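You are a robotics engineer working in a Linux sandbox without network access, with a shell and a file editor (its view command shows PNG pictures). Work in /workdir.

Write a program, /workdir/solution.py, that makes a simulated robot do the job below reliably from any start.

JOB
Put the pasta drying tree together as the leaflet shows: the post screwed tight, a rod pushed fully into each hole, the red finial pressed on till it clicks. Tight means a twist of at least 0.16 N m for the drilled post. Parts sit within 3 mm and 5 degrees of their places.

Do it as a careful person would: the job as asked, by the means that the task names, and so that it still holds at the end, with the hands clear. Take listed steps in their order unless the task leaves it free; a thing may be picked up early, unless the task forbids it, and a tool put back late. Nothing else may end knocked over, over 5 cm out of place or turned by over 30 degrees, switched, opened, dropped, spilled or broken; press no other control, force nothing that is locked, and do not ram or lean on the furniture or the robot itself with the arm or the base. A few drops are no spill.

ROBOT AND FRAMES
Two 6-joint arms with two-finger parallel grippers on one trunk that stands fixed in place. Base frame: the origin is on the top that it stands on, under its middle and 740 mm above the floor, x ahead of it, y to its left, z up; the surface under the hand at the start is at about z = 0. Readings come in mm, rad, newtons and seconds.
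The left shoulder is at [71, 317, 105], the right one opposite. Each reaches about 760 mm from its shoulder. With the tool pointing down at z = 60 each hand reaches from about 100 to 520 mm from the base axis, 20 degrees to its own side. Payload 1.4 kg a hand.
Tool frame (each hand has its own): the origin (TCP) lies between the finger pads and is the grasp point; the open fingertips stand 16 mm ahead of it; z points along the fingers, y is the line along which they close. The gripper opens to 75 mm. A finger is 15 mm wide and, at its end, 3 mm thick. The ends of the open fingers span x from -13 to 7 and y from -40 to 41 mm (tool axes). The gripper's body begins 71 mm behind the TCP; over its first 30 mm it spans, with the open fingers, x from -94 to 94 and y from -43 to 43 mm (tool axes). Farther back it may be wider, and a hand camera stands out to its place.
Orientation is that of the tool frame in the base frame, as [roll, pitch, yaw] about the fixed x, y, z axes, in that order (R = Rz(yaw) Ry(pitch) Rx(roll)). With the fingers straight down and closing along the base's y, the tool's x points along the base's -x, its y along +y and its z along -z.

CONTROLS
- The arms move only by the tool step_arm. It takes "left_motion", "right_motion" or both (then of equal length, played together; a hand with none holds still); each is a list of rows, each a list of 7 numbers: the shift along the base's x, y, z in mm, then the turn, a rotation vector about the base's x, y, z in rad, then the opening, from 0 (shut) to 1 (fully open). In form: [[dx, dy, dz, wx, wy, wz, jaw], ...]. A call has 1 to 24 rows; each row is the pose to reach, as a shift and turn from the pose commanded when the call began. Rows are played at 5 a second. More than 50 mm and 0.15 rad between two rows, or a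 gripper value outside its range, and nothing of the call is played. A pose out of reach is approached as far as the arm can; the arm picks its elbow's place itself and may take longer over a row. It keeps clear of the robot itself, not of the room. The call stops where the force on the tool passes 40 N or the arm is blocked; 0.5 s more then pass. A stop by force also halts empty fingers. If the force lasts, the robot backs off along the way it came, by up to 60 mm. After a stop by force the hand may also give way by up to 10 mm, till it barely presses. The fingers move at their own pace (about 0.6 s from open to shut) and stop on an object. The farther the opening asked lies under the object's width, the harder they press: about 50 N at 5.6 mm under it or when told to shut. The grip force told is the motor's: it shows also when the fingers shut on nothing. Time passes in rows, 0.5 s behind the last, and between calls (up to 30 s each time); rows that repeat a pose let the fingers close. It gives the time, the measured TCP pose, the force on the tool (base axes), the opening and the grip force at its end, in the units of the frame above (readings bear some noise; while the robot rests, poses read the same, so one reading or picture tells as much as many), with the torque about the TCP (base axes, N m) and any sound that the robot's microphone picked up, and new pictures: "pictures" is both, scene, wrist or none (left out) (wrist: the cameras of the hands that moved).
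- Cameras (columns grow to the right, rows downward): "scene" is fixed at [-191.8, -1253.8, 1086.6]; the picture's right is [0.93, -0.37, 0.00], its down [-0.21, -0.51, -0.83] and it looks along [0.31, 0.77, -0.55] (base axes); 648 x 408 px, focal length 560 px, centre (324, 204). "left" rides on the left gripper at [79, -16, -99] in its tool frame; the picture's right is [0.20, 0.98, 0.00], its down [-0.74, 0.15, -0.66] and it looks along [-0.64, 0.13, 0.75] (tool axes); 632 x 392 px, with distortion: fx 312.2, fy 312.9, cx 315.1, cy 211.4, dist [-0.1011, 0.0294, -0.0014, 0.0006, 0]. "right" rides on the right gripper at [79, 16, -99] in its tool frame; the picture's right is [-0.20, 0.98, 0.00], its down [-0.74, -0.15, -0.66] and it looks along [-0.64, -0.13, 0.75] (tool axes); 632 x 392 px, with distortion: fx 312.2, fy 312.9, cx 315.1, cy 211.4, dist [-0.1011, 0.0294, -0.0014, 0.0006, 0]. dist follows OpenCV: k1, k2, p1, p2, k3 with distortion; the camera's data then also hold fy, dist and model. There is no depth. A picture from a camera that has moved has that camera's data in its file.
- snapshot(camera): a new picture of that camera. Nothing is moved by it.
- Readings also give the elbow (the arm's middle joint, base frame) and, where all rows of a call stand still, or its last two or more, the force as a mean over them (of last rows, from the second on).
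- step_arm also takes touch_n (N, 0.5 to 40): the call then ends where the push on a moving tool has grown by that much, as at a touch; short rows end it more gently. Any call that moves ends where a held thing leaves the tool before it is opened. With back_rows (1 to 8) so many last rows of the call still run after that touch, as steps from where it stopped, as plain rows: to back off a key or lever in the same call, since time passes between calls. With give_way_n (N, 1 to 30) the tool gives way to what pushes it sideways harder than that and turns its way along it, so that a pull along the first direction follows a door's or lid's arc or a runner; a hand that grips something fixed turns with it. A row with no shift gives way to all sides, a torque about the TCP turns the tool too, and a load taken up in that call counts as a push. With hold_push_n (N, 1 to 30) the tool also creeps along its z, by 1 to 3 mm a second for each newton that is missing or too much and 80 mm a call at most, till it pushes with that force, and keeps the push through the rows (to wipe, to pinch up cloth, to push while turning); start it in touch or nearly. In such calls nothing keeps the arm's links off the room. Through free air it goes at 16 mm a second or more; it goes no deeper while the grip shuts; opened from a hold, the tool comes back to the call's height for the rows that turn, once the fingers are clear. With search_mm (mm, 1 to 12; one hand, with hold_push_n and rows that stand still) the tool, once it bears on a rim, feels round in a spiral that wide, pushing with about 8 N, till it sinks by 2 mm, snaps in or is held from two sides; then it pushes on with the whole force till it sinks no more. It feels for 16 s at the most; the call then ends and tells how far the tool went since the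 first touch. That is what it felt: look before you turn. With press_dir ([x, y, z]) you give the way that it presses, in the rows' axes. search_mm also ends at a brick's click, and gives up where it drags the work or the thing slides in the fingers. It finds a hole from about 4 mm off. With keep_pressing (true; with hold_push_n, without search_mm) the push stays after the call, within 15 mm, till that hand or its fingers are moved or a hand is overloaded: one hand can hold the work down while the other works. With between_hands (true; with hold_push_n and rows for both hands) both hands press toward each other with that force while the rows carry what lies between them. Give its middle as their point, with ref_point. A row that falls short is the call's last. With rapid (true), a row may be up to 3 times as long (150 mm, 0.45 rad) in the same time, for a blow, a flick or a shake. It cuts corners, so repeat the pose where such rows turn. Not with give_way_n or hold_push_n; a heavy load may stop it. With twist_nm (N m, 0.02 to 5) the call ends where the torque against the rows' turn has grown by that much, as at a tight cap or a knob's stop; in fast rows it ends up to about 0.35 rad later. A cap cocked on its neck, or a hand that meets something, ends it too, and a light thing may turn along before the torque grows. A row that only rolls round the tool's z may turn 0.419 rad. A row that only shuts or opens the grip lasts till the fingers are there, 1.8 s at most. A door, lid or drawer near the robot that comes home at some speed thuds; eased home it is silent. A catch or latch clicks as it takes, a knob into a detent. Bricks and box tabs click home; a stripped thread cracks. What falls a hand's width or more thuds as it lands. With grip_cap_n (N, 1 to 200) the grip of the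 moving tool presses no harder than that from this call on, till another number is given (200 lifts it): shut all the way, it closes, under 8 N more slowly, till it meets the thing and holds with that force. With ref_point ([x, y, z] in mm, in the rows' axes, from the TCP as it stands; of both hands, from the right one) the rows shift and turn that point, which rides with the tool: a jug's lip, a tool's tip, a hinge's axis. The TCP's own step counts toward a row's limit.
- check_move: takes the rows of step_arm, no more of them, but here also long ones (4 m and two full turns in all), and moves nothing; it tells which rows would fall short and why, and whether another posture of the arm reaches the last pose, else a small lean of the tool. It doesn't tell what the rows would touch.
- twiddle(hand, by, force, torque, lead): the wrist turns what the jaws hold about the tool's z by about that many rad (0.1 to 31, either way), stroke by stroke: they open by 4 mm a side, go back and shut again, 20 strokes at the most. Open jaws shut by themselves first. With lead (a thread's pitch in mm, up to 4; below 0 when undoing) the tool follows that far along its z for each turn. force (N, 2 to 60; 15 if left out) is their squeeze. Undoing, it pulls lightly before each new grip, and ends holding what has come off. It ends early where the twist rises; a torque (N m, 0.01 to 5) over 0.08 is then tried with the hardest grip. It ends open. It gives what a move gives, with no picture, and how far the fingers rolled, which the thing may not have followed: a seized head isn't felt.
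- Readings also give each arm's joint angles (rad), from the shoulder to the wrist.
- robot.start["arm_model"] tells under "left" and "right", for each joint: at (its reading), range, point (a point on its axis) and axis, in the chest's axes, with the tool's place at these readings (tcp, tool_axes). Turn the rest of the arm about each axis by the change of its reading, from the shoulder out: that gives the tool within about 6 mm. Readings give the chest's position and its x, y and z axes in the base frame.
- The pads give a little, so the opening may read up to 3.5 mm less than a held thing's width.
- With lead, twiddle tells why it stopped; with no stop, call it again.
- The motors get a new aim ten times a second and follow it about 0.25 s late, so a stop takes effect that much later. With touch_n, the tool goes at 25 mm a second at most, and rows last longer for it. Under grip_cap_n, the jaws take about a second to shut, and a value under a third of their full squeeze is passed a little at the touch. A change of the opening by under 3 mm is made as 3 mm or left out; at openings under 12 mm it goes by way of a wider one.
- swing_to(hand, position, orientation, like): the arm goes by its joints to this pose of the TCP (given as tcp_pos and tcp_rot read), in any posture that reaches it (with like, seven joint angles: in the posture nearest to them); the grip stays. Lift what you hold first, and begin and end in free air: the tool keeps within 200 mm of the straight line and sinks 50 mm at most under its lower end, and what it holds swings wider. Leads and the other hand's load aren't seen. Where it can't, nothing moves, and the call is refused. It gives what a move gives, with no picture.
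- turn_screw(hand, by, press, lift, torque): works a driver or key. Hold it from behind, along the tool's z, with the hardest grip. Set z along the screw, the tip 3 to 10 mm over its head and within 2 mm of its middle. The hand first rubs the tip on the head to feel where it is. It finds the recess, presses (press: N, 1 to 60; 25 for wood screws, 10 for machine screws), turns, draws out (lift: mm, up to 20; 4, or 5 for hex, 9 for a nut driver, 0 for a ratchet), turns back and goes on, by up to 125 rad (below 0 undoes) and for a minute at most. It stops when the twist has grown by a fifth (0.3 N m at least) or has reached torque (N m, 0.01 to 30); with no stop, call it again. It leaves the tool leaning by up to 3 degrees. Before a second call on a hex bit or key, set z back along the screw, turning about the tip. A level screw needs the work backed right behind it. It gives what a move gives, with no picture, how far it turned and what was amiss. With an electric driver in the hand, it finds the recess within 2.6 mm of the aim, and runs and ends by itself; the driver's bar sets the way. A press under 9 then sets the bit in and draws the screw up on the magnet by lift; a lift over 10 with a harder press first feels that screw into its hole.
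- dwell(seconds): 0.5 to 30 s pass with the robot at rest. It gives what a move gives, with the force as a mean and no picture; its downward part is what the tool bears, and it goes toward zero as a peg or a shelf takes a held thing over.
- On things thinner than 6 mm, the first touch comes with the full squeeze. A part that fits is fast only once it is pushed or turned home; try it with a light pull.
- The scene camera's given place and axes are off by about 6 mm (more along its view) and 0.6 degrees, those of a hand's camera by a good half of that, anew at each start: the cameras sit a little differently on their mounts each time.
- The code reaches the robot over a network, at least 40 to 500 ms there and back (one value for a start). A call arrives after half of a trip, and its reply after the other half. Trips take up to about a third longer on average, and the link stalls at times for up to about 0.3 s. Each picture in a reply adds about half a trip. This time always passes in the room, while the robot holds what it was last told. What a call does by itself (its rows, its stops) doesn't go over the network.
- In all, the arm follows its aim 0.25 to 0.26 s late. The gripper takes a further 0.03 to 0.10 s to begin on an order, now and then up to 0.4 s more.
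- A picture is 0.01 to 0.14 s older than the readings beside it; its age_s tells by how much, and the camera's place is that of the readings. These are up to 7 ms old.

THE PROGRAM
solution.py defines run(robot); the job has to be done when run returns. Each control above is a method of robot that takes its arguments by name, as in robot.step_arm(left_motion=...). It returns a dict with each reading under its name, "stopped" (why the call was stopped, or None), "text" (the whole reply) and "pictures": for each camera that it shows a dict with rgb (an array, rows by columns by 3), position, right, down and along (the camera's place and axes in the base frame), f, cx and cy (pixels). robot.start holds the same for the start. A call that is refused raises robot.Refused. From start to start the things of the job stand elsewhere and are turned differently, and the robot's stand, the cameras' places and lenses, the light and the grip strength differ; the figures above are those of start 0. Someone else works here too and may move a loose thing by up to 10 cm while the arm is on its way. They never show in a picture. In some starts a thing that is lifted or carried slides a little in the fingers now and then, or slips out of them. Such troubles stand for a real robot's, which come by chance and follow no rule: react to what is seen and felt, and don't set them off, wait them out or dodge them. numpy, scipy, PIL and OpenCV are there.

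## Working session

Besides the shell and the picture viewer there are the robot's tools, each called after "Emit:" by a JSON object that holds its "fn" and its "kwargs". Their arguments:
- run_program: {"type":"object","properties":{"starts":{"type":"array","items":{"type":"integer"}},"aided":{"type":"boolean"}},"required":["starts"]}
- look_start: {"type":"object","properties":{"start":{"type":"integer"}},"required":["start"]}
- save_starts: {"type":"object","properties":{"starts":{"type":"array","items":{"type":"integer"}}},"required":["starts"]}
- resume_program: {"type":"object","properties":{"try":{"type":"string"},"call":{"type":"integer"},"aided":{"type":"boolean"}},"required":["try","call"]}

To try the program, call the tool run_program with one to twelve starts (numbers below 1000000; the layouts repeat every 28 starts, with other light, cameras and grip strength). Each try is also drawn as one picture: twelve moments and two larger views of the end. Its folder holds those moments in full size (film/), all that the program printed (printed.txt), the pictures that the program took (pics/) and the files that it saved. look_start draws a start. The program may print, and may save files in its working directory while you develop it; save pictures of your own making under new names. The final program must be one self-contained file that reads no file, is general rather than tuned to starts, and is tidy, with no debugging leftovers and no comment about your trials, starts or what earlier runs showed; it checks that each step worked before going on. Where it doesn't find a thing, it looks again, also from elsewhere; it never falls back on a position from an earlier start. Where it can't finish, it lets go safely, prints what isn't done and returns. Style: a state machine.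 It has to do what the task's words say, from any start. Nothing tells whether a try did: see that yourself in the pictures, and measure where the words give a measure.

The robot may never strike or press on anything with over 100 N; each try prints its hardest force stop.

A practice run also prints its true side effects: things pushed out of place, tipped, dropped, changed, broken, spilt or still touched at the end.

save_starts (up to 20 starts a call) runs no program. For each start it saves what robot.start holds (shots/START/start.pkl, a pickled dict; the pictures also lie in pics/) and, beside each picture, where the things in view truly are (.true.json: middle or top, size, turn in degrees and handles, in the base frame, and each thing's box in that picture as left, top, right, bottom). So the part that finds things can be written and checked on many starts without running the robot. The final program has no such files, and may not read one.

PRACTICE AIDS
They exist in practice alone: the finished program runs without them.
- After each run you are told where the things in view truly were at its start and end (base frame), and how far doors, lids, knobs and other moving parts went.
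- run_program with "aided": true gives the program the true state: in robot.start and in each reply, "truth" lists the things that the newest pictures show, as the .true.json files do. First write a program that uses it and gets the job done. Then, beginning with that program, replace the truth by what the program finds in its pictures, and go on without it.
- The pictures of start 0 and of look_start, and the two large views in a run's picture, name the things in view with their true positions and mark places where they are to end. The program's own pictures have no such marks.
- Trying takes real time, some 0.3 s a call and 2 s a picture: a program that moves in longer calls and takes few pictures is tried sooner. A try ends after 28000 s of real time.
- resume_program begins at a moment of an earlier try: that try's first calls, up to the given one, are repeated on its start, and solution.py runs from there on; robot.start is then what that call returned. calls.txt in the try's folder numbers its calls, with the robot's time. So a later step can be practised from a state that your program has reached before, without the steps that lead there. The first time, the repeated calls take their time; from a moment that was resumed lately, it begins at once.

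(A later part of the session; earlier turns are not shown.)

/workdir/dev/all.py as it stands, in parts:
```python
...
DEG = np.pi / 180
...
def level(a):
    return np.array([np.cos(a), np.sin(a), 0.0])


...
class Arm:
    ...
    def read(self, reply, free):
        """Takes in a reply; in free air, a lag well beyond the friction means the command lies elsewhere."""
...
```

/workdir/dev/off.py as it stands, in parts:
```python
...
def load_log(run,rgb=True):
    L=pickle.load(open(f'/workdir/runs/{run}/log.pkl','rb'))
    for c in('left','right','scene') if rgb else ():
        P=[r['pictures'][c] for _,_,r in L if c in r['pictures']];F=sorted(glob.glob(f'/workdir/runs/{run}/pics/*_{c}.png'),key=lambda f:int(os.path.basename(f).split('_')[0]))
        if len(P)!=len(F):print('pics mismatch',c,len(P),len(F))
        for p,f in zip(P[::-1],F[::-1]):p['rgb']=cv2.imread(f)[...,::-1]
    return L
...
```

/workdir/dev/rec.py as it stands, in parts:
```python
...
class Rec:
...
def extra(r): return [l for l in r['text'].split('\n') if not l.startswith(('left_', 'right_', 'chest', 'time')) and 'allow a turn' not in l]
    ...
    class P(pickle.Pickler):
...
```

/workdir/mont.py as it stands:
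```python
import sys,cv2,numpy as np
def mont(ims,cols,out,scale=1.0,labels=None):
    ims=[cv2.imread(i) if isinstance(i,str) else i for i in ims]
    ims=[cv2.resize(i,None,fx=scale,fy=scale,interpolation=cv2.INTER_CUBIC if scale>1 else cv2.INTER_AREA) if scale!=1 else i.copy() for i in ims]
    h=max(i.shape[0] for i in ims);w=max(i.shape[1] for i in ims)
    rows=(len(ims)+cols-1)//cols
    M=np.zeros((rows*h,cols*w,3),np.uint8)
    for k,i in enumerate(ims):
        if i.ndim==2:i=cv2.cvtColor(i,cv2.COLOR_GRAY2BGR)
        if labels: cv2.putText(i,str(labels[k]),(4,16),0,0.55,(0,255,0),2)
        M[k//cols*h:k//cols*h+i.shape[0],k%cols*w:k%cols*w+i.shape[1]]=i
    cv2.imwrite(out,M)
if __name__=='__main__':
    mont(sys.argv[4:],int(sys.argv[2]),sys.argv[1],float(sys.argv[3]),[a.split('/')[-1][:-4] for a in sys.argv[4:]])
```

```bash
cd /workdir && cat > dev/t61.py <<'E'
exec(open('/workdir/dev/off.py').read())
for run in sys.argv[1:]:
  L=load_log(run,False);S=collections.defaultdict(list)
  for i,(n,a,r) in enumerate(L):
    T=r.get('truth',[]) 
    if n!='snapshot':continue
    p=[t for t in T if t['name']=='drilled post']
    if not p or abs(p[0]['centre'][2]-168)>1:continue
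    p=p[0]
    for t in T:
        if t['name']=='beech rod' and t['centre'][2]>120:
            k=round((t['centre'][2]-136)/18);d=np.array(t['centre'][:2])-p['centre'][:2];a_=(p['yaw']-90+40*k)*DEG
            al=d@level(a_)[:2];lat=d@level(a_+np.pi/2)[:2]
            if abs(lat)<8 and 70<abs(al)<78:S[k].append((i,abs(al)-74,lat*np.sign(al),t['centre'][2]-136-18*k,(t['yaw']-p['yaw']-40*k)%180-90,t.get('tilt') or 0))
  print('==',run)
  for k in sorted(S):
    A=np.array(S[k]);parts=[A[:3],A[3:10],A[10:25],A[25:]]
    print(k,' | '.join('%4.1f %4.1f %4.1f %4.1f r%3.0f-%3.0f'%(*P[:,1:5].mean(0),P[:,5].min(),P[:,5].max()) for P in parts if len(P)))
E
python3 dev/t61.py 041_start50 041_start32 041_start39 038_start2 038_start44 038_start45 033_start12 033_start16 033_start19
```

```text
== 041_start50
0  1.0 -2.2 -2.0 -2.0 r165-165 |  0.2 -2.2 -2.0 -2.0 r165-168 | -0.0 -2.1 -2.0 -2.0 r168-169 |  0.4 -1.9 -2.0 -1.7 r168-169
1 -0.3 -0.3 -2.0 -1.0 r  5-  5 |  0.2 -0.7 -2.0 -1.0 r  5-  6 |  0.1 -1.6 -2.0 -1.8 r  6- 11 |  0.3 -2.3 -2.0 -2.0 r 10- 11
2  0.3  1.1  0.0  0.0 r  5-  5 |  0.3  1.3  0.0  0.0 r  5-  5 |  0.1  0.9  0.0  0.8 r  5-  5 |  0.0  1.8  0.0  1.4 r  5-  5
3 -0.7  0.0  0.0  0.0 r  4-  4 | -0.5 -0.1  0.0  0.0 r  4-  4 | -0.1 -0.1  0.0 -0.3 r  4-  4 | -0.1 -0.5  0.0 -0.4 r  4-  4
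4  0.3 -0.2  0.0  0.0 r 91- 91 | -0.2 -0.2  0.0  0.0 r 91- 91 |  0.0 -0.2  0.0  0.0 r 91- 91 | -0.2 -0.6  0.0 -0.4 r 91- 92
5  0.2  0.3 -2.0  0.0 r101-101 | -0.0 -1.3 -2.0 -1.0 r101-112 |  0.0 -2.3 -2.0 -1.9 r101-112 |  0.0 -2.1 -2.0 -1.7 r101-101
6  0.1  0.5  0.0  0.0 r 81- 81 | -0.0  0.1  0.0  0.0 r 81- 81 |  0.1  0.0  0.0  0.0 r 81- 81 | -0.3  0.3  0.0  0.0 r 81- 81
7  1.0 -1.2 -2.0 -1.0 r101-101 |  1.0  1.2 -2.0  1.0 r101-101 |  0.7  0.8 -2.0  0.8 r101-103 |  0.3  0.8 -2.0  1.0 r101-101
8  0.9 -0.4 -2.0  0.0 r 56- 56 |  0.4 -2.8 -2.0 -3.0 r 56- 56 |  0.4 -2.8 -2.0 -3.0 r 56- 56 |  0.4 -2.8 -2.0 -3.0 r 56- 56
== 041_start32
0  0.5 -0.1  0.0  0.0 r  3-  3 |  0.2 -0.9  0.0  0.0 r  3-  3 | -0.3  0.1  0.0  0.1 r  3-  3 |  0.0  0.0  0.0  0.0 r  2-  3
1 -0.0  0.4  1.0  0.0 r  4-  4 | -0.4  1.1  1.0  0.0 r  4-  4 | -0.0  0.7  0.3  0.5 r  4-  4 | -0.2  0.6  0.0  0.8 r  3-  4
2 -0.2 -0.6  0.0  0.0 r  2-  2 |  0.3  0.0  0.0  0.0 r  2-  2 | -0.4  0.0  0.0  0.0 r  2-  2 |  0.1  1.2  0.0  0.9 r  1-  2
3 -0.0  1.7  0.0  1.0 r 24- 24 | -0.1  1.2  0.0  1.0 r 24- 24 |  0.2  1.0  0.0  0.8 r 24- 24 | -0.2  1.3  0.0  1.0 r 24- 24
4 -0.3  1.5  0.0  2.0 r126-126 |  0.2 -0.0  0.0  0.3 r126-127 |  0.1  0.3  0.0  0.0 r127-127 |  0.3  0.4  0.0  0.1 r127-127
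5  0.2  0.7  0.0  1.0 r 97- 97 |  0.0  0.7  0.0  1.0 r 97- 97 |  0.3  0.7  0.0  1.0 r 97- 97 | -0.1  0.6  0.0  0.9 r 97- 97
6  0.2  1.6  0.0  1.0 r 98- 98 |  0.3  1.1  0.0  1.0 r 98- 98 |  0.2  1.3  0.0  1.0 r 98- 99 |  0.2  1.1  0.0  1.0 r 98- 98
7 -0.2  1.1  0.0  0.0 r102-102 |  0.3  1.7  0.0  1.0 r102-102 | -0.3  0.3  0.0  0.3 r102-102 | -0.3 -0.2  0.0 -0.2 r102-102
8 -0.3  0.8  0.0  1.0 r 95- 95 |  0.5 -1.2  0.0 -1.0 r 96- 96 |  0.5 -1.2  0.0 -1.0 r 96- 96 |  0.5 -1.2  0.0 -1.0 r 96- 96
== 041_start39
0  0.5  0.1  0.0  0.0 r  2-  2 |  0.3  0.5  0.0  0.0 r  2-  2 | -0.4 -0.5  0.0  0.0 r  2-  2 | -0.2  0.1  0.0  0.0 r  2-  2
1 -0.4 -0.0  0.0  1.0 r168-168 | -0.5  1.3  0.0  1.0 r168-168 | -0.2  1.3  0.0  1.0 r168-168 | -0.0  1.3  0.0  1.0 r168-168
2  0.5  0.1  0.0  0.0 r 12- 12 |  0.4  0.2  0.0  0.0 r 12- 12 |  0.2  0.4  0.0  0.0 r 11- 12 |  0.2  1.8  0.0  1.6 r 11- 11
3  0.8 -0.6  0.0  0.0 r 12- 12 | -0.3 -0.4  0.0  0.0 r 12- 12 | -0.1  0.4  0.0  0.0 r 12- 12 |  0.1  0.3  0.0  0.0 r 12- 13
4 -0.2  0.6  1.0  0.0 r 13- 13 | -0.3 -0.4  0.1  0.0 r 13- 13 | -0.1 -0.9  0.3 -0.8 r 13- 13 |  0.1 -0.4  0.0 -0.3 r 12- 13
5 -0.0 -1.7  0.0 -1.0 r 45- 45 |  0.2 -2.1  0.0 -1.0 r 45- 45 |  0.2 -1.0  0.0 -1.0 r 45- 45 |  0.3 -1.0  0.0 -1.0 r 45- 45
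6  0.3  0.8  0.0  0.0 r 25- 25 |  0.2 -0.6  0.0  0.0 r 25- 25 |  0.0 -0.0  0.0  0.0 r 25- 25 | -0.2  0.2  0.0  0.0 r 24- 25
7  0.2  0.2 -1.0  1.0 r 96- 96 |  0.3  0.8 -1.0  1.0 r 96- 96 |  0.3 -0.1 -1.0  0.1 r 96- 96 |  0.1 -0.3 -1.0  0.0 r 96- 96
8  0.0  1.9  0.0  2.0 r 52- 52 | -0.3  2.9  0.0  2.0 r 52- 52 | -0.3  2.9  0.0  2.0 r 52- 52 | -0.3  2.9  0.0  2.0 r 52- 52
== 038_start2
0  0.2 -0.3  1.0 -1.0 r  4-  4 | -0.8 -0.2  1.0 -1.0 r  4-  4 |  0.1 -0.6  0.1 -0.7 r  4-  4 |  0.1 -0.1 -0.1 -0.2 r  4-  4
1 -0.2 -0.6  1.0  0.0 r  1-  1 |  1.0 -0.8  1.0 -0.9 r  1-  1 | -0.0 -0.7  0.2 -0.6 r  1-  1 | -0.1 -0.2 -0.2 -0.3 r  1-  8
2  0.4 -0.7  0.0 -1.0 r124-124 |  0.1 -0.2  0.0 -0.1 r124-124 |  0.2  0.2  0.0  0.0 r124-124 |  0.1  2.0 -0.2  1.5 r123-124
3  0.3 -1.5  0.0 -1.0 r 17- 17 |  0.2 -0.7  0.0 -1.0 r 17- 17 |  0.6 -0.8  0.0 -1.0 r 17- 17 |  0.0 -1.1  0.0 -0.9 r 17- 18
4  0.5 -0.2  1.0  0.0 r 16- 16 |  0.0  0.7  1.0  0.0 r 16- 16 | -0.0 -0.3  1.0 -0.4 r 16- 16 |  0.2 -0.3  0.0 -0.1 r 16- 16
5  0.3 -1.2  1.0 -1.0 r 80- 80 |  0.1 -1.0  1.0 -1.0 r 80- 80 |  0.1 -0.5  1.0 -1.0 r 80- 81 |  0.3 -1.2  0.1 -0.8 r 80- 80
6  0.6  0.3  0.0 -0.3 r 80- 80 |  0.5  0.3  0.0 -1.0 r 80- 80 | -0.0 -0.6  0.0 -0.8 r 80- 80 |  0.2 -0.6  0.0 -0.7 r 80- 80
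7 -0.6 -0.5  0.0 -1.0 r 81- 81 | -0.6 -0.5  0.0 -1.0 r 81- 81 | -0.1 -0.8  0.0 -0.7 r 81- 81 | -0.1 -1.7 -0.6 -1.3 r 79- 81
8  0.1  0.5  0.0  1.0 r 91- 91 |  0.2  0.2  0.0  0.0 r 91- 91 |  0.2  0.2  0.0  0.0 r 91- 91 |  0.4  2.8  2.9  1.8 r 94-101
== 038_start44
0  0.1  0.1  0.0  0.0 r  2-  2 | -0.0  0.2  0.0  0.0 r  2-  2 | -0.1 -0.1  0.0  0.0 r  2-  3 | -0.1  0.0  0.0  0.0 r  2-  3
1  0.5 -0.1 -2.0  0.0 r  6-  6 |  0.3 -1.9 -2.0 -1.0 r 11- 11 | -0.4 -1.1 -2.0 -1.0 r 11- 12 | -0.0 -0.4 -2.0 -0.4 r 11- 12
2 -0.5 -0.2 -1.0 -0.3 r178-178 | -0.6 -0.1 -0.9 -0.7 r178-178 | -0.1 -0.1 -0.9  0.0 r178-178 |  0.0  2.1 -0.0  1.7 r178-178
3  0.3 -0.2  0.0  0.0 r 16- 16 |  0.3  0.0  0.0  0.0 r 16- 16 | -0.0  0.0  0.0  0.1 r 16- 16 | -0.0  0.3  0.0  0.2 r 16- 16
4  0.1  1.3  0.0  1.0 r 21- 21 |  0.3  0.4  0.0  1.0 r 21- 21 |  0.3  1.0  0.0  1.0 r 21- 21 | -0.0  1.7  0.0  1.0 r 21- 21
5  0.2  0.9  1.0  1.0 r 51- 51 |  0.2  0.8  1.0  1.0 r 51- 51 |  0.4  0.8  1.0  1.0 r 51- 51 | -0.1  1.6  0.1  1.0 r 51- 51
6  1.2  1.6 -2.0  1.3 r123-124 |  0.3  1.7 -2.0  2.0 r123-123 |  0.1  2.4 -2.0  1.9 r123-124 | -0.0  1.8 -2.0  1.2 r124-126
7 -0.3 -0.5  1.0 -1.0 r100-100 | -0.3 -1.0  0.0 -1.0 r100-100 | -0.5 -1.3  0.0 -1.1 r100-100 | -0.2 -1.8  0.0 -1.0 r100-100
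8  0.0  1.2  1.0  1.0 r101-101 |  0.5  1.8  1.0  1.0 r101-101 |  0.5  1.8  1.0  1.0 r101-101 |  0.5  1.8  1.0  1.0 r101-101
== 038_start45
0  0.2  0.4  1.0  0.0 r  4-  4 |  0.3  0.9  1.0  0.0 r  4-  4 |  0.4 -0.2  0.9  0.0 r  4-  4 |  0.1  0.0 -1.0  0.1 r  4-  4
1  0.2 -0.2  0.0  0.0 r  9-  9 |  0.3 -0.4  0.0  0.0 r  9-  9 | -0.2  1.2  0.7  1.2 r  9-  9 |  0.3  2.2  0.1  1.7 r  8-  9
2  0.1  0.7  0.0  0.0 r 11- 11 | -0.1  1.5 -0.7  0.7 r 11- 11 | -0.3  1.5 -0.5  1.0 r 11- 11 |  0.2  2.6  0.0  1.8 r 11- 11
3  0.2  1.3  0.0  1.0 r 53- 53 |  0.5  1.4  0.0  1.0 r 53- 53 |  0.0  1.1  0.0  1.1 r 53- 53 | -0.0  1.3  0.0  1.1 r 53- 53
4 -0.6  0.2  1.0  0.0 r168-168 | -0.6  0.1  1.0  0.0 r168-168 |  0.0 -0.2  1.0 -0.5 r168-169 |  0.1  0.4  0.1 -0.1 r168-169
5 -0.5  1.1  0.0  1.0 r  8-  8 | -0.3  0.9  0.0  1.0 r  8-  8 | -0.1  0.8  0.1  1.0 r  8-  8 | -0.1  1.5  0.0  1.1 r  8-  8
6  0.1  1.4  0.0  1.3 r 13- 13 |  0.1  1.6  0.0  1.1 r 13- 13 |  0.0  1.7  0.0  1.1 r 13- 13 |  0.4  1.4  0.0  1.2 r 12- 13
7 -0.0 -0.0  0.0  0.0 r104-104 | -0.5  0.0  0.0  0.0 r104-104 | -0.2 -0.6  0.0  0.0 r104-104 |  0.2 -1.3  0.0  0.0 r104-104
8 -0.4  1.1  1.0  1.0 r153-153 |  0.2  1.9  1.0  1.0 r153-153 |  0.2 -2.0  2.0 -2.0 r153-153 |  0.2 -1.9  2.0 -2.0 r153-153
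== 033_start12
0  0.1 -0.6  1.0 -0.3 r  5-  5 | -0.4 -0.9  1.0 -0.7 r  5-  5 |  0.1 -0.6  0.5 -0.6 r  4-  5 |  0.0 -0.1  0.1 -0.1 r  4-  5
1 -0.2 -2.7  1.0 -2.3 r 12- 12 |  0.2 -3.0  1.0 -2.9 r 12- 12 |  0.2 -2.6  0.7 -2.2 r 12- 12 |  0.2 -2.3  0.1 -2.0 r 12- 13
2  0.8 -0.2 -1.0 -0.7 r  9-  9 |  0.1  0.8 -1.0  0.0 r  9-  9 |  0.2  0.9 -0.4  0.5 r  9-  9 |  0.0  2.6  0.0  1.9 r  9- 10
3 -0.5  1.2  0.0  1.0 r167-167 |  0.3  1.6  0.9  1.1 r167-167 | -0.2  1.7  1.0  1.6 r167-167 |  0.2  1.7  0.2  1.3 r166-167
4 -0.5  0.4  1.0  0.3 r 11- 11 | -0.5  0.8  1.0  0.7 r 11- 11 |  0.1  0.1  0.2  0.0 r 11- 11 |  0.2  0.6  0.0  0.6 r 11- 12
5  0.5  1.8  0.0  2.0 r172-172 |  0.2  2.0  0.0  2.0 r172-172 | -0.1  2.2  0.1  1.8 r172-172 |  0.6  2.2  0.0  1.8 r172-172
6  0.3  2.0  0.0  1.3 r 13- 13 |  0.0  2.0  0.3  2.0 r 13- 13 |  0.1  1.7  0.1  1.1 r 13- 13 |  0.5  2.0  0.0  1.8 r 13- 13
7  0.3 -1.1  0.0 -1.0 r 41- 41 |  0.0 -1.1  0.0 -0.6 r 41- 41 | -0.1 -1.2  0.0 -0.3 r 40- 41 | -0.2 -1.5  0.0  0.0 r 41- 41
8  0.0  0.1 -0.3  0.3 r 47- 47 | -0.1  1.2 -1.0  1.0 r 47- 47 | -0.1  1.2 -1.0  1.0 r 47- 47 | -0.1  1.2 -1.0  1.0 r 47- 47
== 033_start16
0  0.0 -0.4 -1.0 -0.3 r  6-  6 | -0.2 -0.8 -1.0 -0.7 r  6-  6 |  0.1 -0.8 -1.0 -0.2 r  5-  6 |  0.0 -0.1 -0.4 -0.1 r  5-  6
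1 -0.5 -1.0  0.0 -1.0 r  1-  1 | -0.3 -1.0  0.0 -0.7 r  1-  1 |  0.2 -0.9  0.1 -0.8 r  1-  1 | -0.0 -0.5  0.0 -0.5 r  1-  2
2 -0.2 -0.1  0.0  0.0 r  7-  7 |  0.1  0.3  0.0  0.0 r  6-  7 |  0.1  0.8  0.0  0.4 r  6-  7 |  0.2  2.3  0.0  1.7 r  7-  8
3  0.0 -2.0  1.0 -2.0 r  3-  3 |  0.4 -2.2  1.0 -2.0 r  2-  3 |  0.1 -1.2  0.1 -1.0 r  2-  3 |  0.2 -1.7  0.0 -1.5 r  2-  3
4  0.1 -2.5  0.0 -2.0 r145-145 |  0.3 -2.3  0.0 -2.0 r145-145 |  0.3 -2.0  0.0 -2.0 r145-145 |  0.5 -2.6  0.0 -2.3 r145-145
5 -0.2 -1.5  1.0 -1.7 r 61- 61 |  0.2 -1.8  1.0 -1.0 r 61- 61 |  0.5 -2.1  1.0 -1.4 r 61- 61 |  0.5 -2.3  0.2 -1.7 r 60- 61
6  0.4 -2.5  1.0 -2.0 r100-100 |  0.0 -3.1  0.0 -2.0 r100-100 |  0.1 -2.5  0.0 -2.0 r100-100 |  0.2 -2.5  0.1 -2.0 r100-101
7 -0.4 -1.0  0.0 -0.7 r 59- 60 | -0.1 -0.1  0.0  0.0 r 60- 60 | -0.0 -0.7  0.1 -0.9 r 60- 60 |  0.2 -1.9  0.0 -1.9 r 59- 60
== 033_start19
0  0.0  0.8  1.0  1.0 r174-174 | -0.3  1.6  1.0  1.0 r174-174 |  0.5  0.8  0.9  1.0 r174-175 |  0.1  0.5  0.0  0.4 r174-175
1 -0.0  1.7  1.0  2.0 r 12- 12 | -0.5  1.4  1.0  1.7 r 12- 12 |  0.0  1.9  0.7  1.5 r 12- 12 |  0.1  2.1  0.0  1.7 r 12- 12
2  0.1  2.3  1.0  2.0 r167-167 |  0.0  2.4  1.0  2.0 r167-167 | -0.0  2.6  0.5  2.0 r167-168 |  0.2  2.7  0.0  2.3 r168-169
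3 -0.1  1.3  0.0  0.3 r 13- 13 | -0.0  1.5  0.0  0.7 r 13- 13 |  0.3  1.0  0.0  0.5 r 13- 13 |  0.0  0.9  0.0  0.8 r 13- 13
4  0.3  2.8 -1.0  2.0 r 12- 12 |  0.3  2.3 -0.1  1.6 r 12- 12 | -0.1  1.9  0.0  1.6 r 12- 12 | -0.0  2.0  0.0  1.8 r 12- 12
5 -0.2 -1.1  0.0  0.0 r 11- 11 | -0.1 -0.8  0.0  0.0 r 11- 11 | -0.1 -0.8  0.0 -0.1 r 11- 11 |  0.1 -0.8  0.0 -0.3 r 11- 11
6 -0.1 -0.3  0.0  0.0 r 78- 78 |  0.3  0.4  0.0  0.0 r 78- 78 |  0.3 -0.1  0.0 -0.5 r 78- 78 | -0.0 -0.6  0.0 -0.2 r 78- 78
7  0.5  0.0 -1.0  0.0 r 66- 66 |  0.2 -0.7 -1.0  0.0 r 66- 66 |  0.0 -0.9 -1.0 -0.1 r 66- 66 | -0.1 -1.2 -1.0  0.0 r 66- 66
8  0.0  1.3  0.0  1.0 r 66- 66 | -0.2  1.5  0.0  1.0 r 66- 66 | -0.2  1.5  0.0  1.0 r 66- 66 | -0.2  1.5  0.0  1.0 r 66- 66
```

```bash
cd /workdir && cat dev/rec.py | head -80; sed -n 1,60p runs/041_start50/out.txt | cut -c1-200 | tail -30; python3 - <<'E'
exec(open('/workdir/dev/off.py').read())
L=load_log('041_start50',False)
for i in range(232,249):
    n,a,r=L[i]
    print(i,n,{k:(len(v) if isinstance(v,list) else v) for k,v in a.items()},extra(r) if n=='step_arm' else '', [ (t['centre'],t['yaw'],t.get('tilt')) for t in r.get('truth',[]) if t['name']=='beech rod' and t['centre'][2]>100])
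print(L[240][2]['text'])
E
```

```text
import pickle, time, traceback, io, base64, zlib
class Rec:
    def __init__(s, robot):
        s._r = robot; s.Refused = robot.Refused; s.start = robot.start; s.log = []; s.note('start', {}, robot.start); s.t0 = time.time(); s.first = 0
    def note(s, name, a, r):
        r = dict(r); r['pictures'] = {c: {k: v for k, v in p.items() if k != 'rgb'} for c, p in r.get('pictures', {}).items()}
        s.log.append((name, a, r))
    def __getattr__(s, name):
        def f(**a):
            if len(s.log) > 5000: raise KeyboardInterrupt('too many calls')
            r = getattr(s._r, name)(**a); s.note(name, a, r); return r
        return f
    def save(s): pickle.dump(s.log, open('log.pkl', 'wb'))
def extra(r): return [l for l in r['text'].split('\n') if not l.startswith(('left_', 'right_', 'chest', 'time')) and 'allow a turn' not in l]
np.set_printoptions(precision=1, suppress=True, linewidth=170)
def freeze(obj):
    class P(pickle.Pickler):
        def persistent_id(s, o):
            if isinstance(o, Rec): return 'robot'
            if isinstance(o, Part): return next(k for k, v in globals().items() if v is o and k.isupper())
            if isinstance(o, dict) and 'pictures' in o and 'text' in o: return 'reply'
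            if isinstance(o, type) and globals().get(o.__name__) is o and o.__module__ == Rec.__module__: return o.__name__
    b = io.BytesIO(); P(b, 4).dump(obj); return zlib.compress(b.getvalue(), 1)
def thaw(data, robot=None):
    class U(pickle.Unpickler):
        def persistent_load(s, k): return robot if k == 'robot' else (robot and robot.start) if k == 'reply' else globals()[k]
    o = U(io.BytesIO(zlib.decompress(data))).load()
    if hasattr(o, 'rig'): o.rig.robot = robot
    return o
def keep(name, obj): open(name + '.frz', 'wb').write(freeze(obj))
def mark(job, name):
    r = job.rig.robot; keep('cp_%d_%s' % (r.first + len(r.log) - 1, name), job); say('MARK', r.first + len(r.log) - 1, name)
def say(*a):
    with open('out.txt', 'a') as f: print(*[round(float(x), 2) if isinstance(x, (float, np.floating)) else x for x in a], file=f)
def true(job, *names, camera='scene'):
    r = job.rig.robot.snapshot(camera=camera) if camera else job.rig.robot.log[-1][2]
    return [(t['name'][-4:], t['centre'], t.get('yaw'), t.get('tilt')) for t in r.get('truth', []) if any(n in t['name'] for n in names) and 'board' not in t['name']]
def feel(J,h,tag=''):
    a=J.arms[h];r=J.rig.robot.dwell(seconds=1.0);J.rig.take(r)
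    tau=jacobian(h,a.motors).T@np.r_[np.array(r[h+'_force'])/1000,r[h+'_ft_torque']]
    say(tag,'lag',((a.aim-a.motors)*1000).round(),'tau/K',(-tau/STIFFNESS*1000).round(),'F',r[h+'_force'],'p',a.pose[:3,3],extra(r))

def resync(J):
    """Rebuilds the commands by wiggling in free air."""
    for h,a in J.arms.items():
        if h in J.rig.touching: continue
        J.rig.touching.add(h);c=a.aim.copy();Q=[]
        for s in (1,-1,1,-1):
            J.rig.play({h:paced(h,np.array([a.aim,c+s*np.array([.02,.03,-.03,.04,.04,.04]),c]),0.3)},rest=2);Q.append(a.motors)
        a.command=fk(h,np.mean(Q,0));J.rig.touching.discard(h);J.rig.take(J.rig.reply)
def near_true(J,name,p,camera=None):
    T=true(J,name,camera=camera);return min(T,key=lambda t:norm(np.array(t[1])-p)) if T else None
> pass_rod 220 t416 r650
  plan 28.72 [132.    1.    0.2] 3.4 hole 95.78
> hold_post 226 t432 r683
  off 232 [-1.4 -0.1 -0.6] depth -3.74
  off 234 [-0.6 -0.1  0.7] depth 1.76
  off 236 [1.4 0.1 0.4] depth 1.82
> start_rod 236 t449 r739
  push 8:5 11:9 14:15 17:24 17:32 17:33 H [-0.9  1.1  0.5]
> push_rod 246 t476 r827
  rod 252 0 needed 14.0 of 28.72 proud [ 0.  21.9  1.5] 1.3 [np.float64(1.1)]
> check_rod 252 t485 r839
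  slant -1.3 0.92 -2.0
  slant -2.1 0.62 -2.0
> level_rod 256 t490 r845
  left 38.26 [-0.8 -1.   0. ] 28.72 ([335.0, -106.0, 20.0], 160.0) ([335.0, -106.0, 168.0], -176.0)
  stroke 264 right [ 38.3 180.   53.4   0.1]
   fit 265 best_turned post 0.57/55 [ 3.1  0.3 -2.4] foot 0.00/0 [ 3.2  0.5 -2.4]
   fit 265 best_turned post 0.66/63 [-0.4  0.1  1.7] foot 0.00/0 [-0.4 -0.2  1.7]
   fit 265 best_turned post 0.67/66 [ 1.8  0.2 -1.3] foot 0.00/0 [ 1.6  0.3 -1.3]
   fit 265 best_turned post 0.67/66 [-0.6  0.1  2. ] foot 0.00/0 [-0.8 -0.4  2. ]
  left 0.92 [ 0.3 -4.3  0. ] 28.72 ([333.0, -105.0, 20.0], 121.0) ([333.0, -105.0, 168.0], 145.0)
> turn_tree 266 t508 r872
> fetch_rod 271 t519 r886
> pass_rod 280 t536 r918
> pass_rod 280 t536 r918
  plan 28.72 [150.    1.    0.2] 3.4 hole 96.92
> hold_post 285 t547 r939
  off 290 [0.5 0.1 0.8] depth -4.21
  off 292 [-0.3 -0.   0.5] depth 6.03
> start_rod 292 t557 r973
232 snapshot {'camera': 'left'}  [([331.0, 1.0, 134.0], -88.0, 167)]
233 step_arm {'left_motion': 9} [] [([333.0, -5.0, 135.0], -88.0, 167)]
234 snapshot {'camera': 'left'}  [([333.0, -5.0, 135.0], -88.0, 167)]
235 step_arm {'left_motion': 9} [] [([333.0, -5.0, 135.0], -89.0, 167)]
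236 snapshot {'camera': 'left'}  [([333.0, -5.0, 135.0], -89.0, 167)]
237 step_arm {'left_motion': 13, 'right_motion': 13, 'rapid': True} [] [([334.0, -6.0, 135.0], -89.0, 166)]
238 step_arm {'left_motion': 13, 'right_motion': 13, 'rapid': True} [] [([334.0, -11.0, 136.0], -89.0, 164)]
239 step_arm {'left_motion': 13, 'right_motion': 13, 'rapid': True} [] [([334.0, -16.0, 135.0], -89.0, 164)]
240 step_arm {'left_motion': 13, 'right_motion': 13, 'rapid': True} [] [([333.0, -24.0, 135.0], -88.0, 166)]
241 step_arm {'left_motion': 13, 'right_motion': 13, 'rapid': True} [] [([332.0, -31.0, 136.0], -88.0, 166)]
242 step_arm {'left_motion': 13, 'right_motion': 13, 'rapid': True} [] [([332.0, -31.0, 136.0], -88.0, 163)]
243 step_arm {'left_motion': 10, 'right_motion': 10} [] [([332.0, -31.0, 136.0], -88.0, 164)]
244 step_arm {'left_motion': 3} [] [([332.0, -31.0, 134.0], -88.0, 165)]
245 step_arm {'left_motion': 6} [] [([332.0, -31.0, 134.0], -88.0, 165)]
246 step_arm {'right_motion': 3} [] [([332.0, -31.0, 134.0], -88.0, 165)]
247 step_arm {'left_motion': 18} [] [([332.0, -31.0, 134.0], -88.0, 165)]
248 snapshot {'camera': 'left'}  [([332.0, -31.0, 134.0], -88.0, 165)]
time: 462.4
left_tcp_pos: [311.5, 22.3, 143.9]
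left_tcp_rot: [-1.578, -0.178, -2.936]
left_force: [-0.7, 9.3, -2.6]
left_mean force: [0.04, 8.75, -4.06]
left_ft_torque: [-0.08, -0.08, 0.14]
left_grip_width: 10.5
left_grip_force: 59.0
left_joint angles: [0.387, 0.255, 0.0, 2.63, -1.302, 0.592, 1.738]
left_elbow: [139.9, 267.0, 360.1]
right_tcp_pos: [337.7, -105.6, 154.8]
right_tcp_rot: [3.122, 1.4, -2.205]
right_force: [2.5, -11.0, -0.3]
right_mean force: [2.86, -10.41, -0.33]
right_ft_torque: [-0.17, -0.14, -0.12]
right_grip_width: 41.1
right_grip_force: 58.9
right_joint angles: [0.34, -0.504, 0.0, 2.698, -0.415, 0.965, -0.117]
right_elbow: [-40.9, -335.9, 336.1]
left joints allow a turn about the tool's z of: [3.665, -0.175]
right joints allow a turn about the tool's z of: [2.094, -1.92]
chest position: [-0.1, -0.0, 104.9]
chest axes: [[1.0, 0.0, 0.0], [0.0, 1.0, 0.0], [0.0, 0.0, 1.0]]
```

```bash
cd /workdir && cat > dev/t62.py <<'E'
exec(open('/workdir/dev/off.py').read())
for run in sys.argv[1:]:
  L=load_log(run,False);S=collections.defaultdict(list);print('==',run);k=-1;R=[i for i,(n,a,r) in enumerate(L) if a.get('rapid') and 'left_motion' in a and 'right_motion' in a]
  G=[[i] for i in R if i-1 not in R]
  for g in G:
    e=g[0]
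    while e+1 in R:e+=1
    out=[]
    for i in range(g[0]-1,e+4):
      T=L[i][2].get('truth',[]);p=[t for t in T if t['name']=='drilled post']
      if not p:continue
      p=p[0];Rr=[t for t in T if t['name']=='beech rod' and t['centre'][2]>120]
      if not Rr:continue
      t=max(Rr,key=lambda t:t['centre'][2]);k=round((t['centre'][2]-136)/18);d=np.array(t['centre'][:2])-p['centre'][:2];a_=(p['yaw']-90+40*k)*DEG
      al=d@level(a_)[:2];lat=d@level(a_+np.pi/2)[:2]
      out.append('%2.0f,%2.0f,%2.0f,%2.0f,r%d%s'%(abs(al)-74,lat*np.sign(al),t['centre'][2]-136-18*k,(t['yaw']-p['yaw']-40*k)%180-90,t.get('tilt') or 0,'T%d'%p['tilt'] if p.get('tilt') else ''))
    print(g[0],k,' | '.join(out))
E
python3 dev/t62.py 041_start50 038_start44 041_start32
```

```text
== 041_start50
237 0 28,-3,-1,-3,r167 | 27,-4,-1,-3,r166 | 22,-4, 0,-3,r164 | 17,-3,-1,-3,r164 |  8,-3,-1,-2,r166 |  0,-2, 0,-2,r166 |  0,-2, 0,-2,r163 |  0,-2, 0,-2,r164 |  0,-2,-2,-2,r165 |  0,-2,-2,-2,r165
293 1 25, 0, 0, 0,r3 | 11,-3, 0,-3,r2 |  3, 1, 0, 0,r3 |  1,-0, 0,-1,r3 |  1,-1, 0,-1,r3 |  1,-1, 0,-1,r3 |  1,-1,-1,-1,r4 |  1,-0,-2, 0,r4
354 2 28,-1, 0, 0,r11 | 24,-1, 0,-1,r10 | 20,-1, 0,-1,r8 | 12, 0, 0, 0,r8 |  5,-1, 1, 0,r7 |  0, 0, 1, 0,r7 |  0, 1, 0, 0,r6 |  0, 0, 0, 0,r6 |  0, 0, 0, 0,r6 |  0, 0, 0, 0,r6
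408 3 29, 2, 0, 1,r6 | 24,-0, 0, 0,r5 | 21, 1, 1, 0,r5 | 14,-2, 0,-1,r5 |  5,-4, 1,-2,r4 |  1,-1, 1,-1,r5 |  0,-0, 1, 0,r5 |  0,-0, 1, 0,r5 |  0,-0, 0, 0,r5 |  0,-0, 0, 0,r5
473 4 27, 0, 0, 0,r90 | 24,-0, 0, 0,r91 | 18,-1, 0,-1,r91 |  8,-3, 0,-2,r91T1 |  0,-0, 0,-1,r91T1 |  0,-1, 0, 0,r91 |  0,-1, 0, 0,r91 |  0,-1, 0, 0,r91 | -1,-1, 0, 0,r91
537 5 28,-0, 0,-1,r99 | 23,-1, 0,-1,r99T1 | 10,-3,-1,-2,r100 |  4,-0,-1, 0,r99 |  1,-1,-1,-1,r99 | -0, 1, 0, 1,r99 | -0, 1,-1, 1,r99 | -0,-1,-2, 0,r101 |  0, 0,-2, 0,r101
560 5  0, 0,-2, 0,r104 |  1,-1,-2,-1,r107 |  0,-2,-1,-1,r107 |  0,-2,-1,-2,r107 |  0,-2,-1,-2,r108 |  0,-2,-1,-2,r108 |  0,-2,-1,-2,r108 |  0,-2,-1,-1,r109 |  0,-2,-1,-1,r109 |  0,-2,-1,-1,r108 | -0,-3,-2,-2,r107 | -0,-3,-2,-2,r107
633 6 28,-2,-1,-1,r77 | 28,-5, 0,-3,r78 | 28,-4, 0,-3,r78 | 24,-4, 0,-3,r78 | 18,-4, 0,-2,r79T1 | 14,-4, 1,-3,r79T1 |  5,-1, 1,-2,r79T1 |  1,-1, 1,-1,r80T1 |  1, 0, 0, 0,r81T1 |  1, 0, 0, 0,r81T1 |  1, 0, 0, 0,r81T1 | -0,-0, 0, 0,r81T1
698 7 29,-1, 0,-1,r100 | 28,-0, 0,-1,r99 | 25,-2, 0,-1,r99 | 19,-2, 0,-2,r99 | 13,-2, 0,-2,r98T1 |  7,-2, 1,-2,r98T1 |  2, 0, 1,-1,r98T2 |  1, 1, 0,-1,r98T1 |  2, 2, 0, 0,r98T1 |  1,-0,-2, 0,r101 |  1,-0,-2, 0,r101
759 8 28,-2, 0,-1,r54 | 28,-1, 0,-1,r53 | 23,-1, 0,-1,r53 | 17,-2, 0,-2,r53T1 |  9,-2, 1,-3,r53T1 |  3,-0, 1,-1,r53T2 |  2, 1, 0, 0,r52T1 |  3, 2, 0, 1,r53T1 |  3, 1,-3, 1,r56T1 |  3, 1,-3, 1,r56T1
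== 038_start44
278 0 28,-0, 0,-1,r4 | 27, 1, 0,-1,r3 | 25,-0, 0,-1,r3 | 20,-3, 0,-2,r2 | 12,-2, 0,-1,r2 |  5,-2, 0,-1,r3 |  0,-0, 1, 0,r3 | -1,-0, 1, 0,r3 |  0,-0, 0, 0,r3 |  0,-0, 0, 0,r3 |  0,-0, 0, 0,r3
328 1 28, 1,-1, 1,r4 | 27, 1, 0, 0,r2 | 27, 1, 0, 0,r2 | 25, 0, 0, 0,r1 | 19,-2, 1,-1,r2 | 13,-1, 1,-1,r1T1 |  2, 0, 1,-1,r1T1 | -0, 1, 1, 0,r3T1 |  1,-0, 1,-1,r4T1 |  0,-1, 1,-1,r4T1 |  0,-1,-2,-1,r7T1 |  0,-1,-2, 0,r7T1
391 2 28,-2,-1,-2,r176 | 28,-2,-1,-2,r176 | 26,-1, 0,-1,r177 | 21,-1, 0,-1,r177 | 13,-3, 0,-2,r177 |  7,-3, 0,-2,r178T1 |  1,-2, 0,-2,r177T1 | -0,-1, 0, 0,r177 |  1,-0, 0, 0,r178 |  1,-0, 0, 0,r178 |  1,-0, 0, 0,r178
445 3 29, 1, 0, 0,r13 | 28, 1,-1, 0,r14 | 24,-1, 0, 0,r14 | 18,-0, 0, 0,r14 |  7,-3, 0,-2,r14T1 |  0,-0, 1, 0,r15T1 |  0,-0, 0, 0,r15 | -1, 0, 0, 0,r15 | -1, 0, 0, 0,r15 | -1, 0, 0, 0,r15
503 4 28, 1,-1, 0,r21 | 28, 1,-1, 0,r20 | 24,-1,-1, 0,r20 | 18, 0, 0, 0,r20 | 11,-1, 0, 0,r20T1 |  3,-0, 0, 0,r20T1 |  1, 0, 0, 0,r21T1 | -0, 2, 0, 1,r21 | -0, 2, 0, 1,r21 | -0, 2, 0, 1,r21
552 5 28,-2, 0,-1,r49 | 28, 0, 0,-1,r50 | 25, 0, 0, 0,r50 | 22, 0, 0, 0,r50 | 16,-0, 0,-1,r50 |  8,-1, 1, 0,r50T1 |  2,-2, 2,-1,r50T1 |  1, 1, 1, 1,r51T1 |  0, 1, 1, 1,r51T1 |  0, 0, 1, 1,r51 |  0, 0, 1, 1,r51
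636 6 28,-2, 0,-2,r121 | 21,-3, 0,-2,r120T1 | 17, 0, 0, 0,r120T1 |  8,-3, 0,-2,r120T1 |  4, 1, 1, 0,r122T1 |  1, 2, 0, 1,r122T1 |  1, 2, 0, 1,r122 |  1, 2,-1, 1,r122 |  2, 2,-2, 1,r124 |  2, 2,-2, 1,r124
700 7 28,-0,-1,-1,r96 | 28,-0, 0,-1,r95 | 28,-0, 0,-1,r95 | 24,-1,-1,-1,r95 | 20,-2, 0,-1,r95T1 | 13,-1, 1,-2,r95T1 |  6,-1, 1,-2,r95T2 |  3, 0, 1,-1,r96T2 |  2, 1, 1,-1,r99T1 |  2, 1, 1,-1,r99T1 |  2,-2, 1,-1,r99T1 |  1, 0, 1,-1,r99T1
782 8 30, 4,-1, 1,r101 | 28, 4, 0, 2,r102 | 27, 3, 0, 2,r102 | 23, 3, 0, 2,r103 | 17, 3, 0, 2,r103T1 | 11, 5, 0, 3,r103T1 |  5, 4, 1, 2,r105T2 |  4, 3, 1, 1,r104T2 |  2, 3, 1, 1,r101T1 |  2, 3, 1, 1,r101T1 |  2, 2, 1, 1,r101T1 |  1, 3, 1, 1,r101T1
== 041_start32
254 0 28,-0, 0,-1,r1 | 25, 0, 0, 0,r0 | 19,-1, 0, 0,r1 | 14,-1, 0, 0,r1 |  6,-1, 0,-1,r1 |  1,-0, 0,-1,r1 |  1,-0, 0, 0,r3 |  1,-0, 0, 0,r3 |  1,-0, 0, 0,r3 |  1,-0, 0, 0,r3
308 1 29, 3, 2, 1,r4 | 28, 3, 1, 1,r4 | 25, 1, 1, 1,r4 | 18, 1, 1, 0,r4T1 | 10,-0, 1, 0,r4T1 |  1, 0, 1, 0,r3T1 | -0, 0, 0, 0,r3T1 | -0, 0, 0, 0,r3T1 | -0, 0, 0, 0,r3T1 | -0, 0, 0, 0,r3T1
365 2 28,-0, 0,-1,r3 | 25,-2, 0,-1,r2 | 18,-1, 0,-1,r2 |  8,-2, 0,-2,r2 |  1,-1, 1, 0,r2 | -0,-1, 0, 0,r2 | -0,-1, 0, 0,r2 | -0,-1, 0, 0,r2 | -0, 0, 0, 0,r2
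421 3 28, 1, 0, 0,r23 | 28, 2, 0, 1,r23 | 22, 1, 0, 1,r23 | 15, 0, 1, 0,r23 |  8, 1, 1, 1,r23 |  1, 1, 1, 1,r23 | -0, 1, 0, 1,r24 | -0, 1, 0, 1,r24 | -0, 1, 0, 1,r24 |  1, 0, 0, 1,r24
479 4 28, 2, 1, 0,r127 | 26, 0, 0, 1,r126 | 23, 0, 0, 1,r126 | 16, 1, 1, 1,r126 |  8, 0, 1, 0,r126T1 | -0, 0, 1, 0,r125T1 |  1, 1, 0, 2,r126 |  1, 2, 0, 2,r126 |  1, 2, 0, 2,r126 |  1, 2, 0, 2,r126
542 5 29, 1, 0, 1,r97 | 28, 1, 0, 0,r97 | 23, 1, 0, 1,r97 | 19,-1, 1, 0,r97T1 | 10,-2, 0,-1,r97 |  3,-1, 1, 0,r97 |  0, 1, 1, 1,r97 |  0, 1, 0, 1,r97 |  0, 1, 0, 1,r97 |  0, 1, 0, 1,r97 |  0, 1, 0, 1,r97
608 6 28, 2, 0, 1,r98 | 28, 1, 0, 0,r97 | 28, 1, 0, 0,r97 | 28,-0, 0, 0,r97 | 22,-0, 0, 0,r97 | 15,-1, 0,-1,r97T1 |  9,-1, 0,-1,r97T1 |  2,-1, 0,-1,r97T1 |  0, 2, 0, 1,r98T1 |  0, 2, 0, 1,r98T1 |  0, 2, 0, 1,r98T1 |  0, 2, 0, 1,r98T1
676 7 29, 1, 1, 1,r102 | 28, 2, 0, 1,r102 | 26,-1, 0, 0,r103 | 21, 0, 0, 0,r103 | 16, 0, 0,-1,r103T1 |  9, 1, 1, 0,r103T1 |  2, 2, 1, 0,r103T2 |  1, 3, 0, 1,r103T1 |  1, 3, 0, 1,r103T1 |  1, 2, 0, 0,r103T1 |  1, 2, 0, 0,r103T1
740 8 28,-0, 0,-1,r96 | 28,-0, 0, 0,r95 | 28,-0, 1, 0,r95 | 23,-1, 0,-1,r94 | 18,-2, 0,-1,r94 |  9,-1, 1,-2,r94T1 |  1, 1, 1,-1,r94T1 |  1, 1, 0, 0,r95T1 |  1, 0, 0, 0,r95T1 |  1, 1, 0, 1,r95 |  1, 1, 0, 1,r95
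```

```bash
cd /workdir && ls runs/041_start50/*.frz | sed 's/.*cp_//' | sort -n | tr '\n' ' ' | cut -c1-900; cat dev/job.py | head -40 | cut -c1-260
```

```text
54_fetch_post.frz 59_set_post.frz 76_screw_post.frz 187_find_tree.frz 194_turn_tree.frz 205_fetch_rod.frz 210_pass_rod.frz 220_hold_post.frz 220_pass_rod.frz 226_start_rod.frz 236_push_rod.frz 246_check_rod.frz 252_level_rod.frz 256_turn_tree.frz 266_fetch_rod.frz 271_pass_rod.frz 280_hold_post.frz 280_pass_rod.frz 285_start_rod.frz 292_push_rod.frz 300_check_rod.frz 308_level_rod.frz 310_turn_tree.frz 321_fetch_rod.frz 326_pass_rod.frz 335_hold_post.frz 335_pass_rod.frz 341_start_rod.frz 353_push_rod.frz 363_check_rod.frz 367_level_rod.frz 369_turn_tree.frz 379_fetch_rod.frz 384_pass_rod.frz 393_hold_post.frz 393_pass_rod.frz 399_start_rod.frz 407_push_rod.frz 417_check_rod.frz 423_level_rod.frz 425_turn_tree.frz 435_fetch_rod.frz 440_pass_rod.frz 449_pass_rod.frz 458_hold_post.frz 458_pass_rod.frz 462_start_rod.frz 472_push_rod.frz 481_check_rod.frz 484_level_rod.frz 489_turn_tree.frz 

LOG = []; FORCE0 = 0; SKIP_RODS = 0; STOP = None; FIRST = None
def _tracer(J):
    """Logs chosen locals whenever chosen lines have run."""
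    import sys, linecache
def _wrap(cls, name, after):
    f = getattr(cls, name)
    def g(s, *a, **k):
        r = f(s, *a, **k); after(s, r, *a, **k); return r
    setattr(cls, name, g)
def _n(rig): return rig.robot.first + len(rig.robot.log) - 1
_fit = fit_together; FITS = []; _J = []
def fit_together(bodies, reaches):
    import sys
    caller = sys._getframe(1); who = caller.f_code.co_name
    if who in ('fit', 'fit_widely'): caller = caller.f_back; who = caller.f_code.co_name
    if who in ('find_foot', 'find_lying_post', 'rod_from_streak', 'find_ball', '<listcomp>'): return _fit(bodies, reaches)
    T0 = [b.T for b in bodies]; pre = [(b.part and b.part.name, b.T, b.spread, b.about, [(v.tag, v.camera, v.doubt) for v in b.views], [bodies.index(m) for m in b.moved_by]) for b in bodies]
    _fit(bodies, reaches)
    FITS.append(dict(n=_n(_J[0].rig), who=who, pre=pre, filled=_J[0].filled, reaches=reaches, T=[b.T for b in bodies], q=[(b.share, b.count) for b in bodies],
                     pics=[(v.tag, [v.project(moved_outline(b.T, b.part.outline(apply(inv(b.T), v.eye)))[:, 0]).astype(np.float32) for b in bodies if b.part]) for c in bodies for v in c.views]))
    if not QUIET: _tell(who, bodies, T0)
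QUIET = []; _wide = fit_widely
def fit_widely(bodies, reaches, shifts):
    import sys
    T0 = [b.T for b in bodies]; QUIET.append(1); n = len(FITS); _wide(bodies, reaches, shifts); QUIET.clear()
    del FITS[n + 1:]; FITS[-1].update(who=sys._getframe(1).f_code.co_name, T=[b.T for b in bodies], q=[(b.share, b.count) for b in bodies], pics=[(v.tag, [v.project(moved_outline(b.T, b.part.outline(apply(inv(b.T), v.eye)))[:, 0]).astype(np.float32) for b in b
    _tell(sys._getframe(1).f_code.co_name, bodies, T0)
def _tell(who, bodies, T0):
    if V > 2 or min([b.share for b in bodies if b.part][:1]) < .7: say('   fit', _n(_J[0].rig), who, *['%s %.2f/%d %s' % (b.part.name, b.share, b.count, apply(b.T, b.about) - apply(T, b.about)) for b, T in zip(bodies, T0) if b.part][:2])
_look = Rig.look; VIEWS = {}
def _look2(s, hand, margin=3):
    v = _look(s, hand, margin); v.tag = len(s.robot.log) - 1; o = s.arms[OTHER[hand]]; VIEWS[v.tag] = (hand, s.arms[hand].pose, s.arms[hand].width, v.camera, o.q, o.width); return v
Rig.look = _look2
_wrap(Rig, 'creep', lambda s, r, hand, T, out, point: V > 2 and say('   creep', _n(s), apply(s.arms[hand].pose, point) - apply(T, point)))
_wrap(TreeWork, 'stroke', lambda s, r, hand, plan, *a, **k: V > 1 + (not s.tight) and say('  stroke', _n(s.rig), hand, np.r_[plan[0], plan[1]] * [1 / DEG, 1, 1 / DEG, 1]))
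_wrap(Hands, 'close_on', lambda s, r, hand, part, T, g: V > 2 and say('   closed', _n(s.rig), hand, part.name, s.arms[hand].width, (inv(T) @ s.arms[hand].pose)[:3, 3]))
def last_true(J, *names):
    r = next((r for k, _, r in J.rig.robot.log[::-1] if k == 'snapshot'), {})
    return [(t['name'][-4:], t['centre'], t.get('yaw'), t.get('tilt')) for t in r.get('truth', []) if any(n in t['name'] for n in names) and 'board' not in t['name']]
```

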